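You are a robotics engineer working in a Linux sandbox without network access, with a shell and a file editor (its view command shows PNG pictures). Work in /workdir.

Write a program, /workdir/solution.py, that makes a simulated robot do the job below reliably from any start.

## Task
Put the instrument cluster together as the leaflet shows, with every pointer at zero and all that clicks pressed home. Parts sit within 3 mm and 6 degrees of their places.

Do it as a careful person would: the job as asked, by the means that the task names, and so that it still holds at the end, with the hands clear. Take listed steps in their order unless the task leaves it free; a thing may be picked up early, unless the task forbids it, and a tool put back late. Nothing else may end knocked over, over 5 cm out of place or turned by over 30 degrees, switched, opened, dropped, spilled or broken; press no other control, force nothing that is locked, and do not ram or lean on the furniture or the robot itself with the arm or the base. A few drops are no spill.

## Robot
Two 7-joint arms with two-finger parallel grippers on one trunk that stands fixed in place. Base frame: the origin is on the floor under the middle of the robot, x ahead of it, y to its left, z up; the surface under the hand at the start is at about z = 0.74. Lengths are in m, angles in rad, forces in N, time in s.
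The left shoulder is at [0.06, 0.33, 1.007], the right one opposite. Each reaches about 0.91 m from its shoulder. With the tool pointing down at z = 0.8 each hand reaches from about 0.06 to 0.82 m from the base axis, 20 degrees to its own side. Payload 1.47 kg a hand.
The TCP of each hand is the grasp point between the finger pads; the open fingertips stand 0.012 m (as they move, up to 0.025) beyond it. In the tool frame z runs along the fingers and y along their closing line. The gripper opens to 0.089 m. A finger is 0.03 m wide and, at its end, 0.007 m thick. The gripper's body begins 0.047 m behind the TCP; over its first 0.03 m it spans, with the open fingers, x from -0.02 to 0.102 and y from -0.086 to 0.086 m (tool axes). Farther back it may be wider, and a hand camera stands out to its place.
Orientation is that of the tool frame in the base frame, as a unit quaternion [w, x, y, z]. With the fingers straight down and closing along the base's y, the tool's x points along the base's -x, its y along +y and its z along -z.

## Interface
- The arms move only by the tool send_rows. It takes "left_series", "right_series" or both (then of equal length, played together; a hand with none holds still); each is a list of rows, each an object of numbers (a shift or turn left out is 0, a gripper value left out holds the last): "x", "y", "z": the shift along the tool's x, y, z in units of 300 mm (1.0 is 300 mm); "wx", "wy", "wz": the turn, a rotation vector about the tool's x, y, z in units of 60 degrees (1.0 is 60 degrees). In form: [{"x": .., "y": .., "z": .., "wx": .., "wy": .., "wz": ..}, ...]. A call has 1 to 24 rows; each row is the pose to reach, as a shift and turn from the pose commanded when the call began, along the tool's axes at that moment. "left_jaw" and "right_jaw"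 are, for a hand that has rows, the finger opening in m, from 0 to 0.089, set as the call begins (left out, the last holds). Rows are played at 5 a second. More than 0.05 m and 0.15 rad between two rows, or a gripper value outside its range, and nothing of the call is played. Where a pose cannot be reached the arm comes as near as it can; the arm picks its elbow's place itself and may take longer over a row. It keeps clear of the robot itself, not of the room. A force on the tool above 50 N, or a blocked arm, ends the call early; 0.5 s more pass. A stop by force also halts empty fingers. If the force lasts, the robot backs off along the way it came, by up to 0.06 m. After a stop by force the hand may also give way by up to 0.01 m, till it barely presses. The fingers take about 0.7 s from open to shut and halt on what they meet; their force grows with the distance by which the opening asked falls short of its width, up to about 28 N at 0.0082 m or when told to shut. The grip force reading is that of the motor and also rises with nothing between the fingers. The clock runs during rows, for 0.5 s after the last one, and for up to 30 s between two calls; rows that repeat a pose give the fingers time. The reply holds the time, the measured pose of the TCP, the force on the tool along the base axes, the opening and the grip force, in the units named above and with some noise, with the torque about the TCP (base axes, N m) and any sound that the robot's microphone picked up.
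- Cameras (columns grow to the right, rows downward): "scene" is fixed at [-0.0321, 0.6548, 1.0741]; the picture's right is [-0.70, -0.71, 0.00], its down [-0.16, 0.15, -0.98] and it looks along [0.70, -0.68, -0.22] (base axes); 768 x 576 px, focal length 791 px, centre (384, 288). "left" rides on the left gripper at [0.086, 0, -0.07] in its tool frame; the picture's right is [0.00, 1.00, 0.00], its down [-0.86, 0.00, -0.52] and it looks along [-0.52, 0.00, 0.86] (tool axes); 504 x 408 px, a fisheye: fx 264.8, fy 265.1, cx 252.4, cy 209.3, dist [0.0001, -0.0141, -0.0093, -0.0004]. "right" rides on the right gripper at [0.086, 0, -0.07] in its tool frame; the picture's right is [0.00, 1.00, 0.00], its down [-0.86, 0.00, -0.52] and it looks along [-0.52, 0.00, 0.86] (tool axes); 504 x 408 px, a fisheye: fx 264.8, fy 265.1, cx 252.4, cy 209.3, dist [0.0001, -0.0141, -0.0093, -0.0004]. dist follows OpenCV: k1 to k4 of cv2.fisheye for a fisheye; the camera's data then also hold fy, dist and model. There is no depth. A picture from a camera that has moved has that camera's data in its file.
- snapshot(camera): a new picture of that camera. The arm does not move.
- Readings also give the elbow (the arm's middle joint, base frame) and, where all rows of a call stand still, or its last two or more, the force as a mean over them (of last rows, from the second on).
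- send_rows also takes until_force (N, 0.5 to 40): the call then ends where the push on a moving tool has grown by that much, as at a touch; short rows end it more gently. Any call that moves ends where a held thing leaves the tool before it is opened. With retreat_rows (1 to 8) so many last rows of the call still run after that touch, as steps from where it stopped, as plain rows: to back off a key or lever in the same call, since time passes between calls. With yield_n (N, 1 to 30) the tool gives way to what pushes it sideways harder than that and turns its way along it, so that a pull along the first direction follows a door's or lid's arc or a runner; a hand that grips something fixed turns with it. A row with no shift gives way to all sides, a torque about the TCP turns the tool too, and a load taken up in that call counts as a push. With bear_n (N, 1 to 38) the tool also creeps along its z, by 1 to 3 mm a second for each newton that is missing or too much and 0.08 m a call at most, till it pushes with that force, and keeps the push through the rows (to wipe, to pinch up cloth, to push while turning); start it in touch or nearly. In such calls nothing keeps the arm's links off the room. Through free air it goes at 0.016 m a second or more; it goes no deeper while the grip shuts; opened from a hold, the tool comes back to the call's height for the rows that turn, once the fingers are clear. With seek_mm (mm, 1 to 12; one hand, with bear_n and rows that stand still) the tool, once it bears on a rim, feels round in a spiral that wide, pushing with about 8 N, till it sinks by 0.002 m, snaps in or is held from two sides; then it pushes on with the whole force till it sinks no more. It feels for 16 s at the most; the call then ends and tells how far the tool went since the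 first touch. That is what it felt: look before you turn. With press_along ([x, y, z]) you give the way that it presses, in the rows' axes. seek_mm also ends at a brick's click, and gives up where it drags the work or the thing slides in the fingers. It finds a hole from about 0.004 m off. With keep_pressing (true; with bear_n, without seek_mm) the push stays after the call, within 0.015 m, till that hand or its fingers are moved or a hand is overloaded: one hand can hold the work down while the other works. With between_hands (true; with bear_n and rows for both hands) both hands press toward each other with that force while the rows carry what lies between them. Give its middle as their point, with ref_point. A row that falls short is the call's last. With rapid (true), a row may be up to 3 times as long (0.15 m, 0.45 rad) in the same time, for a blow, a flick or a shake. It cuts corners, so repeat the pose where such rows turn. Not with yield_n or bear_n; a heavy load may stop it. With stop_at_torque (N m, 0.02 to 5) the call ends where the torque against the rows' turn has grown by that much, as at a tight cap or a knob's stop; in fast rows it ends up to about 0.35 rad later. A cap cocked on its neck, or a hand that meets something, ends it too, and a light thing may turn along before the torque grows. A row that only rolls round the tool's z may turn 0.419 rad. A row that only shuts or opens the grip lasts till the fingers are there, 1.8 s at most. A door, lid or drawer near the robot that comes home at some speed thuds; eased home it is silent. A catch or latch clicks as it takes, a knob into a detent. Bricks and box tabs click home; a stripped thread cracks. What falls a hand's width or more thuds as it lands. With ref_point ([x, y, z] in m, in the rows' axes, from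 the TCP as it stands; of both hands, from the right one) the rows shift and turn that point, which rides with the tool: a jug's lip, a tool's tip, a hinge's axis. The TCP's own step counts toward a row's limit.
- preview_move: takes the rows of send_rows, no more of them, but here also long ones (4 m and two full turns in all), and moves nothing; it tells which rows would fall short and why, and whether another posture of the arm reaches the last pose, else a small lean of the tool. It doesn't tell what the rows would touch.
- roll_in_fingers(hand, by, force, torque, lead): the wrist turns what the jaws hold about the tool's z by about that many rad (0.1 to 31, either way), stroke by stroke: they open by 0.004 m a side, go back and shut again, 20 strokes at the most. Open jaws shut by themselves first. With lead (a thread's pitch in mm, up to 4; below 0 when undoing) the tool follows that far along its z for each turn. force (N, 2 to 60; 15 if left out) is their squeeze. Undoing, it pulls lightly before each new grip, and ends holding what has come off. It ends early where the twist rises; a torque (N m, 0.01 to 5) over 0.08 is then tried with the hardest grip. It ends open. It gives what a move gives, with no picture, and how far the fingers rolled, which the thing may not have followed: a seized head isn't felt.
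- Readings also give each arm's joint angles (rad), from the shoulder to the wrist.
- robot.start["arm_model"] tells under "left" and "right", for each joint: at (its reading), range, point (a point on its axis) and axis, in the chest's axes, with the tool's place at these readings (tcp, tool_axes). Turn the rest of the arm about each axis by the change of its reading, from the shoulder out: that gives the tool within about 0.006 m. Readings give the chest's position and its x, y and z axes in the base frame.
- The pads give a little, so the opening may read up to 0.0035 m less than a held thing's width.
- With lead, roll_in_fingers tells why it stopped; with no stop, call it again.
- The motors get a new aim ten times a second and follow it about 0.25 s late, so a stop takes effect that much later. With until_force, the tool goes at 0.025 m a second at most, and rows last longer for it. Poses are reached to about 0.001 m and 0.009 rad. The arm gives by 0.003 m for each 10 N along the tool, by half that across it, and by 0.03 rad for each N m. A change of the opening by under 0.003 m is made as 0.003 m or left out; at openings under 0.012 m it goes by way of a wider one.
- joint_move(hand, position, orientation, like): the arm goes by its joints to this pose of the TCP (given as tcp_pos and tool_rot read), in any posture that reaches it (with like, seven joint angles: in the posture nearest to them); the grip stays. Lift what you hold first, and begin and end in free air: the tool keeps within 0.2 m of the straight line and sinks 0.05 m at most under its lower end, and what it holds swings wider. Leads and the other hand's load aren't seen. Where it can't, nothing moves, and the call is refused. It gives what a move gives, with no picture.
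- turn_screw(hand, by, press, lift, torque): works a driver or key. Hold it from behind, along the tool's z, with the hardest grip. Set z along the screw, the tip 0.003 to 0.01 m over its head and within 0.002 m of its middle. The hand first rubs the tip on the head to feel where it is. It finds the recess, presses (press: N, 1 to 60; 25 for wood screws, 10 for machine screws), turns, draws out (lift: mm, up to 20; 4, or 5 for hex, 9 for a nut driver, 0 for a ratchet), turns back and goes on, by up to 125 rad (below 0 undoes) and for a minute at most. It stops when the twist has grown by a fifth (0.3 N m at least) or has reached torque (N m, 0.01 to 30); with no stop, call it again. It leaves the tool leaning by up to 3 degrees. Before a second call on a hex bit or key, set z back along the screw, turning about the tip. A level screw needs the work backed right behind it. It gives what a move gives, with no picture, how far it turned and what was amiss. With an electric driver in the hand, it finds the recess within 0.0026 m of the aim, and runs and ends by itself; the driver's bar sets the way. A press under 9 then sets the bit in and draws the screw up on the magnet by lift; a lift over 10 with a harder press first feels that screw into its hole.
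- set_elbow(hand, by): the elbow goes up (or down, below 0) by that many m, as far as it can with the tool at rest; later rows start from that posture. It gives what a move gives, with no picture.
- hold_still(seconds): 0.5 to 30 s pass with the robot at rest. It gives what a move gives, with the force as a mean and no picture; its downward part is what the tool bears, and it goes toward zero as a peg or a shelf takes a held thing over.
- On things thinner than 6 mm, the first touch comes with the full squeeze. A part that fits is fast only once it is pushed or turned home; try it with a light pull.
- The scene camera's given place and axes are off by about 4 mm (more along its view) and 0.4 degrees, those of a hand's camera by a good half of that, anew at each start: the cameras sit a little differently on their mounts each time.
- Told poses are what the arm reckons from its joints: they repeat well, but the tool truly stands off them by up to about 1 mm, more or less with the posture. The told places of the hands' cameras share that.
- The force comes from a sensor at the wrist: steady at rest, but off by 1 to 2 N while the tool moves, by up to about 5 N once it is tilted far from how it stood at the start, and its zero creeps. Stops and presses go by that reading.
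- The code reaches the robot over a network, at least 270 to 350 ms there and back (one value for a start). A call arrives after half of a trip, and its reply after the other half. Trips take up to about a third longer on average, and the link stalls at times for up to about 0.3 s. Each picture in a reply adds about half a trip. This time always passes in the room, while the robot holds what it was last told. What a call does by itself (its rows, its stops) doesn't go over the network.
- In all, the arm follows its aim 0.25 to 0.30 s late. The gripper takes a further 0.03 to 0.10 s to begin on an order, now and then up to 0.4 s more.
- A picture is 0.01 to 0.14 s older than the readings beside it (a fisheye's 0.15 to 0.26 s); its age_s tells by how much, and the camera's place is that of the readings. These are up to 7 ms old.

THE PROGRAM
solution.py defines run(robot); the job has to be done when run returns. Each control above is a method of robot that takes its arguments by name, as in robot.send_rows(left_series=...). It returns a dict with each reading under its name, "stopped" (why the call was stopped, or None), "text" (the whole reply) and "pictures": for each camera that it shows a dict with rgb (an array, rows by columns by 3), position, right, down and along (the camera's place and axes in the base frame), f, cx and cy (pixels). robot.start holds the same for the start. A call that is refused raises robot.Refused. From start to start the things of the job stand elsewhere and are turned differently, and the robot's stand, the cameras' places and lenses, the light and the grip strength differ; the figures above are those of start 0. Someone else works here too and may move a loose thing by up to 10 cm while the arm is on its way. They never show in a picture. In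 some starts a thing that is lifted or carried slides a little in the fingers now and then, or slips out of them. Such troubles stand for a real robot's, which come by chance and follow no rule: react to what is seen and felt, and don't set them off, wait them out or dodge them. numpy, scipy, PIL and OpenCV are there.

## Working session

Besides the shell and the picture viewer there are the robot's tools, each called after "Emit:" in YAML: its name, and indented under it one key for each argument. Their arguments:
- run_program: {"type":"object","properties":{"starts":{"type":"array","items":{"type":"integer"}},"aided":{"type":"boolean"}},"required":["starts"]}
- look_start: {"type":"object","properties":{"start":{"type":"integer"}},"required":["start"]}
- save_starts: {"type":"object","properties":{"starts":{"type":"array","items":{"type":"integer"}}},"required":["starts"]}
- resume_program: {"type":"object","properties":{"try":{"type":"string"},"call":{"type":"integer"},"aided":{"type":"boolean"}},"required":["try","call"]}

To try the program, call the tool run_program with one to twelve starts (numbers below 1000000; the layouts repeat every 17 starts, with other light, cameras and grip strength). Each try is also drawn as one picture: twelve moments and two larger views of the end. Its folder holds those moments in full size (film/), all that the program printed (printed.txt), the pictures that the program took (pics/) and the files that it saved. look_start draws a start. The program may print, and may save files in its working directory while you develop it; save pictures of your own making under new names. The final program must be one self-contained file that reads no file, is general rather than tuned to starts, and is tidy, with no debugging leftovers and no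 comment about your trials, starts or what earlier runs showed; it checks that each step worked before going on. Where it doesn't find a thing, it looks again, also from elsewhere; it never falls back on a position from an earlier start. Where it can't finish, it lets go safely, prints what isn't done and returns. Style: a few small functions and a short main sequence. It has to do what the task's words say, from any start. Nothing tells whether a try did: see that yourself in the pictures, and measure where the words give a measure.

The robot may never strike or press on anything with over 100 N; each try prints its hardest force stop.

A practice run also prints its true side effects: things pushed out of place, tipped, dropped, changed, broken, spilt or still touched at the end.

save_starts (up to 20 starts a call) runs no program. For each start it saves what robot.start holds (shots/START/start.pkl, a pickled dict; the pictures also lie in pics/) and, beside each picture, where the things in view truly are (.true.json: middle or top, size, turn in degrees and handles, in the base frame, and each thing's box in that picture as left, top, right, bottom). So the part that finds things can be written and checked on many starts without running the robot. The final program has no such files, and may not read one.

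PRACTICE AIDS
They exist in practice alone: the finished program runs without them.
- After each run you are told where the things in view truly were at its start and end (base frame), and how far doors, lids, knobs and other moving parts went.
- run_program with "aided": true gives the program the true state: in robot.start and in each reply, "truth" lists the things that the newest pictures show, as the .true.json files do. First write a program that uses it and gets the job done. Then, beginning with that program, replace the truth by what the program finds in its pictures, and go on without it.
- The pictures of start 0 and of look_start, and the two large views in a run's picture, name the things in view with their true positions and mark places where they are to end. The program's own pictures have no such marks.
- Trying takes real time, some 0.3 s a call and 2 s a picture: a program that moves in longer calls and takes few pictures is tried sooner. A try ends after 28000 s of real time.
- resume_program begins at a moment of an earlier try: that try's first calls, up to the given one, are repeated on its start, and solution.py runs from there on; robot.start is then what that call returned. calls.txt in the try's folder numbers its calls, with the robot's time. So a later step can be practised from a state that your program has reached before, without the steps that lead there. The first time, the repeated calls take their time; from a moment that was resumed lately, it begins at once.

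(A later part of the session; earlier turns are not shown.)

```bash
cd /workdir && ls && wc -l src/*
```

```text
__pycache__
calls.py
dev.py
devlog.py
e.py
e1.py
e2.py
e_.py
ed.py
final.py
full.py
geo.py
lp.py
meas.py
mk.sh
nt.sh
o1.txt
old
pics
pr.sh
raw.py
runs
sheet.py
shots
solution.py
src
start0
t10.py
t11.py
t12.py
t13.py
t14.py
t15.py
t16.py
t17.py
t18.py
t19.py
t20.py
t21.py
t22.py
t23.py
t24.py
t25.py
t30.py
t31.py
t32.py
t33.py
t34.py
t35.py
t36.py
t37.py
t38.py
t39.py
t40.py
t41.py
t42.py
t43.py
t44.py
t45.py
t46.py
t47.py
t48.py
t49.py
t50.py
t51.py
t52.py
t53.py
t54.py
t55.py
t56.py
t57.py
t58.py
t59.py
t60.py
t61.py
t62.py
t63.py
t64.py
t65.py
t66.py
t67.py
t68.py
t69.py
t7.py
t70.py
t71.py
t72.py
t73.py
t74.py
t75.py
t76.py
t77.py
t78.py
t79.py
t8.py
t80.py
t81.py
t82.py
t83.py
t84.py
t85.py
t86.py
t87.py
t88.py
t89.py
t9.py
t90.py
t91.py
t92.py
t93.py
t94.py
t95.py
t96.py
tr.py
v
x.py
x1.py
xlib.py
  114 src/10_base.py
  242 src/15_shapes.py
  274 src/20_vision.py
  205 src/30_hand.py
  198 src/40_bench.py
  394 src/50_handling.py
  157 src/55_lens.py
  257 src/60_steps.py
 1841 total
```

```bash
cd /workdir && cat src/10_base* src/15_shapes*
```

```text
"""Puts the instrument cluster together in the order of the leaflet.

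Poses are 4x4 matrices. Part frames have x to the right and y to the rear of the
finished cluster and z up; their measures are given in mm.
"""
from collections import namedtuple
from functools import lru_cache
from itertools import product

import cv2
import numpy as np
from scipy.spatial.transform import Rotation

MM = 1e-3


class Trouble(Exception):
    """A step did not work out."""


# ---------------------------------------------------------------- poses

def pose(position=(0, 0, 0), rotation=np.eye(3)):
    T = np.eye(4)
    T[:3, :3], T[:3, 3] = rotation, position
    return T


def shift(x=0.0, y=0.0, z=0.0):
    """A shift in mm."""
    return pose(np.array([x, y, z]) * MM)


def spin(vector):
    """A turn by a rotation vector in rad."""
    return pose(rotation=cv2.Rodrigues(np.array(vector, float))[0])


def turn(x=0.0, y=0.0, z=0.0):
    """A turn by a rotation vector in degrees."""
    return spin(np.radians([x, y, z]))


def inv(T):
    return pose(-T[:3, :3].T @ T[:3, 3], T[:3, :3].T)


def apply(T, points):
    return np.asarray(points) @ T[:3, :3].T + T[:3, 3]


def rotvec(T):
    return Rotation.from_matrix(T[:3, :3]).as_rotvec()


def unit(v):
    return v / (np.linalg.norm(v, axis=-1, keepdims=True) + 1e-12)


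def grid(xs, ys):
    """Points in the plane z = 0, rows by columns, from coordinates in mm."""
    return np.stack(np.broadcast_arrays(xs[None], ys[:, None], 0.0), -1) * MM


def heading(T):
    return np.degrees(np.arctan2(T[1, 0], T[0, 0]))


def tilt(T):
    return np.degrees(np.arccos(np.clip(T[2, 2], -1, 1)))


def level(T):
    return pose(T[:3, 3]) @ turn(z=heading(T))


def apart(A, B):
    """The distance in mm and the angle in degrees between two poses."""
    return np.linalg.norm(A[:3, 3] - B[:3, 3]) / MM, np.degrees(np.linalg.norm(rotvec(inv(A) @ B)))


def blend(A, B, t):
    T = A @ spin(rotvec(inv(A) @ B) * t)
    T[:3, 3] = A[:3, 3] + t * (B[:3, 3] - A[:3, 3])
    return T


def sweep(A, B, roll):
    """Poses from A to B that turn about their own z the way round that comes nearest to roll (rad)."""
    D = inv(A) @ B
    twist = np.arctan2(D[1, 0] - D[0, 1], D[0, 0] + D[1, 1])
    twist += 2 * np.pi * round((roll - twist) / (2 * np.pi))
    return [blend(A, B @ spin((0, 0, -twist)), t) @ spin((0, 0, twist * t)) for t in np.linspace(0, 1, 4)]


DOWN = turn(y=180)
CAMERA = shift(85.6, 0, -69.9) @ turn(y=-31.15) @ turn(z=90)


def hand_at(position, yaw=0.0, lean=0.0):
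    """A tool pose pointing down; at yaw 0 its camera is on the robot's side, and lean tips it forward."""
    return pose(position) @ turn(z=yaw) @ turn(y=-lean) @ DOWN


def tip_length(width):
    """How far the fingertips stand beyond the TCP (mm) at this opening (mm)."""
    return np.sqrt(55 ** 2 - (width / 2 - 9) ** 2) - 29.0


def pinch(width, depth, yaw=0.0, offset=0.0, lean=0.0):
    """A tool pose that grips the origin, offset mm toward the camera and depth mm over the fingers' lowest corner."""
    a = np.radians(lean)
    beyond = (depth - (15.5 - np.sign(lean) * offset) * abs(np.sin(a))) / np.cos(a)
    return hand_at((0, 0, 0), yaw, lean) @ shift(-offset, 0, beyond - tip_length(width))


# ---------------------------------------------------------------- shapes

# A colour is u = log(red / green), v = log(blue / green), their tolerance and the range of log(green), all against
# white. Gloss and shade may stretch it along u, while v falls by slant.
Colour = namedtuple('Colour', 'u v tolerance dark light stretch slant', defaults=[1.0, 0.0])
BLUE, GREEN = Colour(-0.47, 0.41, 0.09, -2.0, 0.2), Colour(-0.52, -0.32, 0.22, -2.0, 0.2)
MINT, GLASS = Colour(-0.19, -0.07, 0.08, -1.2, 0.6), Colour(-0.29, 0.32, 0.08, -1.5, 0.2)
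WHITE, BLACK = Colour(-0.02, 0.02, 0.14, -0.1, 2.0), Colour(-0.03, 0.07, 0.25, -5.0, -0.75)
GREY, OLIVE = Colour(-0.04, 0.07, 0.1, -1.2, 0.3), Colour(-0.04, -0.2, 0.14, -1.4, 0.4)
COBALT, IVORY = Colour(-0.47, 0.57, 0.09, -2.5, 0.2, 3.5, 0.6), Colour(0.0, 0.01, 0.16, -0.5, 2.0)
RED, ORANGE = Colour(1.15, 0.0, 0.65, -3.0, 0.2), Colour(0.65, -0.1, 0.62, -1.5, 0.5)
AMBER, SLATE = Colour(0.18, -0.52, 0.28, -2.0, 0.5), Colour(-0.03, 0.07, 0.2, -5.0, -0.4)


def line(a, b, sign=0, step=4.0):
    """Edge samples: point, tangent and contrast (1: brighter on the tangent's left seen from above)."""
    a, b = np.array(a, float), np.array(b, float)
    n = max(2, int(np.linalg.norm(b - a) / step))
    t = np.linspace(0, 1, n + 2)[1:-1, None]
    return np.hstack([(a + t * (b - a)) * MM, np.tile([*unit(b - a), sign], (n, 1))])


def frame(x, y, z, w, h, sign=0, step=4.0):
    corners = [(x + i * w / 2, y + j * h / 2, z) for i, j in ((-1, -1), (1, -1), (1, 1), (-1, 1))]
    return np.vstack([line(corners[k - 1], corners[k], sign, step) for k in range(4)])


def ring(x, y, z, r, sign=0, n=16):
    a = np.arange(n) * 2 * np.pi / n
    c, s, one = np.cos(a), np.sin(a), np.ones(n)
    return np.stack([(x + r * c) * MM, (y + r * s) * MM, z * one * MM, -s, c, 0 * one, sign * one], 1)


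def slab(origin, rays, low, high, axis):
    along = np.where(np.abs(rays[..., axis]) < 1e-9, 1e-9, rays[..., axis])
    a, b = (low - origin[axis]) / along, (high - origin[axis]) / along
    return np.minimum(a, b), np.maximum(a, b)


class Box:
    def __init__(self, x, y, z, colour=None):
        self.low, self.high = np.sort([x, y, z], 1).T * MM
        self.colour, self.hull = colour, np.array([(a, b, c) for a in x for b in y for c in z]) * MM

    def span(self, origin, rays):
        """Where the rays enter and leave the solid."""
        enter, leave = zip(*(slab(origin, rays, self.low[k], self.high[k], k) for k in range(3)))
        return np.max(enter, 0), np.min(leave, 0)

    def outline(self, eye):
        (x0, y0, z0), (x1, y1, z1) = self.low / MM, self.high / MM
        return np.vstack([frame((x0 + x1) / 2, (y0 + y1) / 2, z, x1 - x0, y1 - y0, 0, 1.2) for z in (z0, z1)]
                         + [line((x, y, z0), (x, y, z1), 0, 1.2) for x in (x0, x1) for y in (y0, y1)])

    def gap(self, points):
        """The least sideways distance to points that the box comes to or passes when it moves along z."""
        points = points[points[:, 2] < self.high[2] + 0.7 * MM, :2]
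        outside = np.maximum(0, np.maximum(self.low[:2] - points, points - self.high[:2]))
        return np.hypot(*outside.T).min(initial=1.0) / MM


class Rod:
    """An upright cylinder."""

    def __init__(self, x, y, z, r, colour=None):
        self.centre, self.z, self.r = np.array([x, y]) * MM, np.array(z) * MM, r * MM
        self.colour, self.hull = colour, np.vstack([ring(x, y, end, r)[:, :3] for end in z])

    def span(self, origin, rays):
        o, d = origin[:2] - self.centre, rays[..., :2]
        a, b = d[..., 0] ** 2 + d[..., 1] ** 2 + 1e-14, d @ o
        square = b * b - a * (o @ o - self.r ** 2)
        root = np.sqrt(np.abs(square)) * np.sign(square)
        enter, leave = slab(origin, rays, *self.z, 2)
        return np.maximum((-b - root) / a, enter), np.minimum((-b + root) / a, leave)

    def outline(self, eye):
        (x, y), (z0, z1), r, way = self.centre / MM, self.z / MM, self.r / MM, eye[:2] - self.centre
        sides = np.arctan2(way[1], way[0]) + np.arccos(self.r / max(self.r, np.linalg.norm(way))) * np.array([-1, 1])
        flanks = zip(x + r * np.cos(sides), y + r * np.sin(sides))
        return np.vstack([ring(x, y, z, r, 0, int(6 * r)) for z in (z0, z1)]
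                         + [line((*p, z0), (*p, z1), 0, 1.0) for p in flanks])


class Shape:
    """Coloured solids.

    rests are the poses in which they lie over the ground, marks the edges that show them (else their
    outlines do), keys the colours by which they are found, flips the moves that are easy to mistake,
    and tips the degrees by which they may lie aslant.
    """

    def __init__(self, name, solids, rests=(), marks=(), keys=None, flips=(), tips=0.01):
        self.name, self.solids, self.rests, self.marks, self.tips = name, solids, rests, list(marks), tips
        self.hull = np.vstack([solid.hull for solid in solids])
        self.middle = (self.hull.min(0) + self.hull.max(0)) / 2
        self.radius = np.linalg.norm(self.hull - self.middle, axis=1).max()
        self.big, self.flips = self.radius > 0.05, [np.eye(4), *flips]
        self.colours = list(dict.fromkeys(solid.colour for solid in solids if solid.colour))
        self.keys = keys or self.colours

    def edges(self, eye):
        return np.vstack(self.marks or [solid.outline(eye) for solid in self.solids])

    def cast(self, eye, rays):
        """How far the rays go to the shape, and the number of the colour that they meet (-1: none)."""
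        depth, paint = np.full(rays.shape[:-1], np.inf), np.full(rays.shape[:-1], -1)
        for solid in self.solids:
            enter, leave = solid.span(eye, rays)
            first = (enter > 0) & (enter < leave) & (enter < depth)
            depth[first], paint[first] = enter[first], self.colours.index(solid.colour) if solid.colour else -1
        return depth, paint

    def hides(self, eye, points, margin=0.6 * MM):
        depth = np.linalg.norm(points - eye, axis=-1)
        rays, hidden = (points - eye) / depth[..., None], np.zeros(depth.shape, bool)
        for solid in self.solids:
            enter, leave = solid.span(eye, rays)
            hidden |= (enter > 0) & (np.minimum(leave, depth) - enter > margin)
        return hidden

    def gap(self, points):
        return min(solid.gap(points) for solid in self.solids)


def gripper_shape(width, grow=0.0):
    """The gripper in its tool frame, with the edges of the fingers that its camera sees."""
    h, t, g = width / 2, tip_length(width), grow
    solids, marks = [Box((-40, 38), (-54, 54), (-150, -44 + g)), Box((38, 112), (-22, 22), (-110, -50))], []
    for s in (-1, 1):
        solids += [Box((-15.5 - g, 15.5 + g), (s * (h - g), s * (h + 7 + g)), (t - 42, t + g)),
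                   Box((-8 - g, 8 + g), (s * h, s * (h + 13 + g)), (t - 42, t - 9 + g)),
                   Box((-16 - g, 16 + g), (s * (h - g - 2), s * (h + 17 + g)), (-60, t - 41 + g)),
                   Box((-11 - g, 11 + g), (s * h, s * (h / 2 + 52 + g)), (-60, t - 46 + g))]
        marks += [line((15.25, s * (h + 7.3), t - 15), (15.25, s * (h + 7.3), t - 4), 0, 1.0),
                  line((-15.35, s * (h + 0.3), t - 19), (-15.35, s * (h + 0.3), t - 3), 0, 1.5),
                  line((-14, s * (h + 0.3), t - 1.2), (14, s * (h + 0.3), t - 1.2), 0, 2.0)]
    return Shape('gripper', solids, marks=marks)


def walls(x, y, z, thick, colour=None):
    return ([Box((-x, x), (s * y, s * (y - thick)), z, colour) for s in (-1, 1)]
            + [Box((s * x, s * (x - thick)), (-y, y), z, colour) for s in (-1, 1)])


def mirrored(*places):
    return [(s * x, y) for x, y in places for s in (-1, 1)]


def pointer_shape(name, radius, length):
    """The origin is on top of the hub, and the needle lies along x."""
    return Shape(name, [Rod(0, 0, (-10, 0), radius, BLACK), Box((radius, length), (-1.1, 1.1), (-6, -4.5), ORANGE)],
                 [shift(z=10), shift(z=radius) @ spin((0, np.arcsin((radius - 1.1) / length), 0)) @ turn(x=90)])


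SOCKETS, SPINDLES = mirrored((21, 27), (79, -29)), mirrored((48, 6), (105, -2))
SLOT, STEM, ZERO = (0, -33), (108, -36), -135

HOUSING = Shape('housing', walls(128, 52, (-30, 0), 2, WHITE) + [Box((-126, 126), (-50, 50), (-30, -28), WHITE)],
                [shift(z=30)], [frame(0, 0, 0, 256, 104, 1), frame(0, 0, 0, 252, 100, -1)],
                flips=[shift(-18), shift(18)])
CIRCUIT = Shape('circuit board',
                [Box((-124, 124), (-48, 48), (-1.6, 0), GREEN), Rod(*STEM, (0, 50), 1.6)]
                + [Rod(*p, (0, 8), 14.4, WHITE) for p in SPINDLES] + [Rod(*p, (8, 26), 1.2) for p in SPINDLES],
                [shift(z=13.6)],
                [frame(0, 0, 0, 248, 96, step=8), frame(*SLOT, 0, 24.8, 3.7, -1, 3)]
                + [ring(*p, 0, 3.6, -1, 12) for p in SOCKETS] + [ring(*p, 8, 14.5, 1, 24) for p in SPINDLES],
                flips=[turn(z=180)], tips=1)
DIAL = Shape('dial plate',
             [Box((-124, 124), (-48, 48), (-2, 0), SLATE), Box((-14, 14), (29, 43), (0, 11), SLATE)]
             + [Box((x * 80, x * 100), (y * 38, y * 46), (-19, -2)) for x in (-1, 1) for y in (-1, 1)],
             [shift(z=19)],
             [frame(0, 0, 0, 248, 96, step=6), frame(*SLOT, 0, 31.7, 13.7)]
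             + [ring(*p, 0, r + d * 0.45, d, 24) for p, r in zip(SPINDLES, (37.75, 37.75, 16.75, 16.75))
                for d in (-1, 1)],
             flips=[turn(z=180)], tips=1)
SCALES = Shape('dial plate', DIAL.solids, marks=DIAL.marks[1:])
HOOD = Shape('hood', walls(131, 55, (-23, 0), 7, BLACK), [shift(z=23)],
             [frame(0, 0, z, w, h) for z, w, h in ((0, 262, 110), (0, 248, 96), (-23, 262, 110))],
             flips=[shift(-7), shift(7)], tips=2)
LENS = Shape('lens', [Box((-134, 134), (-58, 58), (-11, 0), GLASS), Rod(*STEM, (0, 0.3), 6.5, BLACK)], [shift(z=20)],
             [ring(*STEM, 0.3, 6.5, -1, 24), ring(*STEM, 0.3, 3.7, 1, 12), frame(0, 0, 0, 268, 116, 1, 8)],
             [GLASS], [turn(z=180), *(shift(x) @ turn(z=yaw) for x in (-12, 12) for yaw in (0, 180))])
LAMP = Shape('lamp', [Rod(0, 0, (-4.5, 0), 3.25, COBALT), Rod(0, 0, (0, 9), 5.7, COBALT),
                      Rod(0, 0, (9, 14), 2.5, IVORY)],
             [shift(z=5.75) @ turn(x=90), np.eye(4), shift(z=4.5), shift(z=14) @ turn(x=180)])
CASE, TONGUE = Box((-17, 17), (-8, 8), (0, 15), GREY), Box((-12, 12), (-1.5, 1.5), (-4.5, 0), BLACK)
DISPLAY = Shape('display',
                [CASE, TONGUE, Box((-17, 17), (-7.9, 7.9), (15, 15.05), OLIVE),
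                 Box((-15, 15), (-7.8, -6.6), (15, 15.1), AMBER)],
                [shift(z=8) @ turn(x=90), np.eye(4), shift(z=15) @ turn(x=180)],
                [CASE.outline(None), TONGUE.outline(None)], [GREY, OLIVE],
                [shift(z=7.5) @ turn(x=x) @ turn(z=z) @ shift(z=-7.5)
                 for x in range(0, 360, 90) for z in (0, 180)][1:], tips=15)
BUTTON = Shape('button', [Rod(0, 0, (-13, 0), 4.7, RED), Rod(0, 0, (-13, -1), 5.4, RED)],
               [shift(z=13), shift(z=5.4) @ turn(x=90)])
LONG, SHORT = pointer_shape('long pointer', 7, 35), pointer_shape('short pointer', 5.5, 16)
HOLLOW = (LONG, SHORT, BUTTON)

# In the housing, the dial plate's outer edge is easily mistaken for the rim.
AS_FITTED = {DIAL: SCALES}

# The kit board has the frame of the housing that stands on it; the leaflet leans back from its foot.
BOARD = Shape('kit board', [Box((-423, 147), (-93, 217), (-38, -30)), Box((-407.8, -196.2), (36, 68), (-30, -24))]
              + [Box((x * 58, x * 66), (104, 196), (-30, -18)) for x in (-1, 1)]
              + [Box((x * 110, x * 137), (y * 35, y * 60), (-30, -16)) for x in (-1, 1) for y in (-1, 1)]
              + [Rod(-200 - 54 * k, 0, (-30, -24), 7) for k in range(4)] + [Rod(-200, -55, (-30, -24), 3)])
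FOOT = Shape('leaflet', [Box((-210, 210), (0, 30), (0, 1), WHITE), Box((-210, 210), (-20, 0), (0, 1), MINT)],
             [shift(z=-8)])
LEAFLET = Shape('leaflet', [Box((-225, 225), (-3, 10), (0, 330))])


class Part:
    """A shape at a pose."""

    def __init__(self, shape, where):
        self.shape, self.pose = shape, where

    @property
    def middle(self):
        return apply(self.pose, self.shape.middle)

    @property
    def upright(self):
        return tilt(self.pose) < 30

    @property
    def inverted(self):
        return tilt(self.pose) > 135

    @property
    def bottom(self):
        return apply(self.pose, self.shape.hull)[:, 2].min()

    def same(self, other):
        return (self.overlaps(other, 0.4) and self.upright == other.upright
                and abs(self.middle[2] - other.middle[2]) < 3 * MM)

    def overlaps(self, other, share):
        return np.linalg.norm((self.middle - other.middle)[:2]) < share * max(self.shape.radius, other.shape.radius)
```

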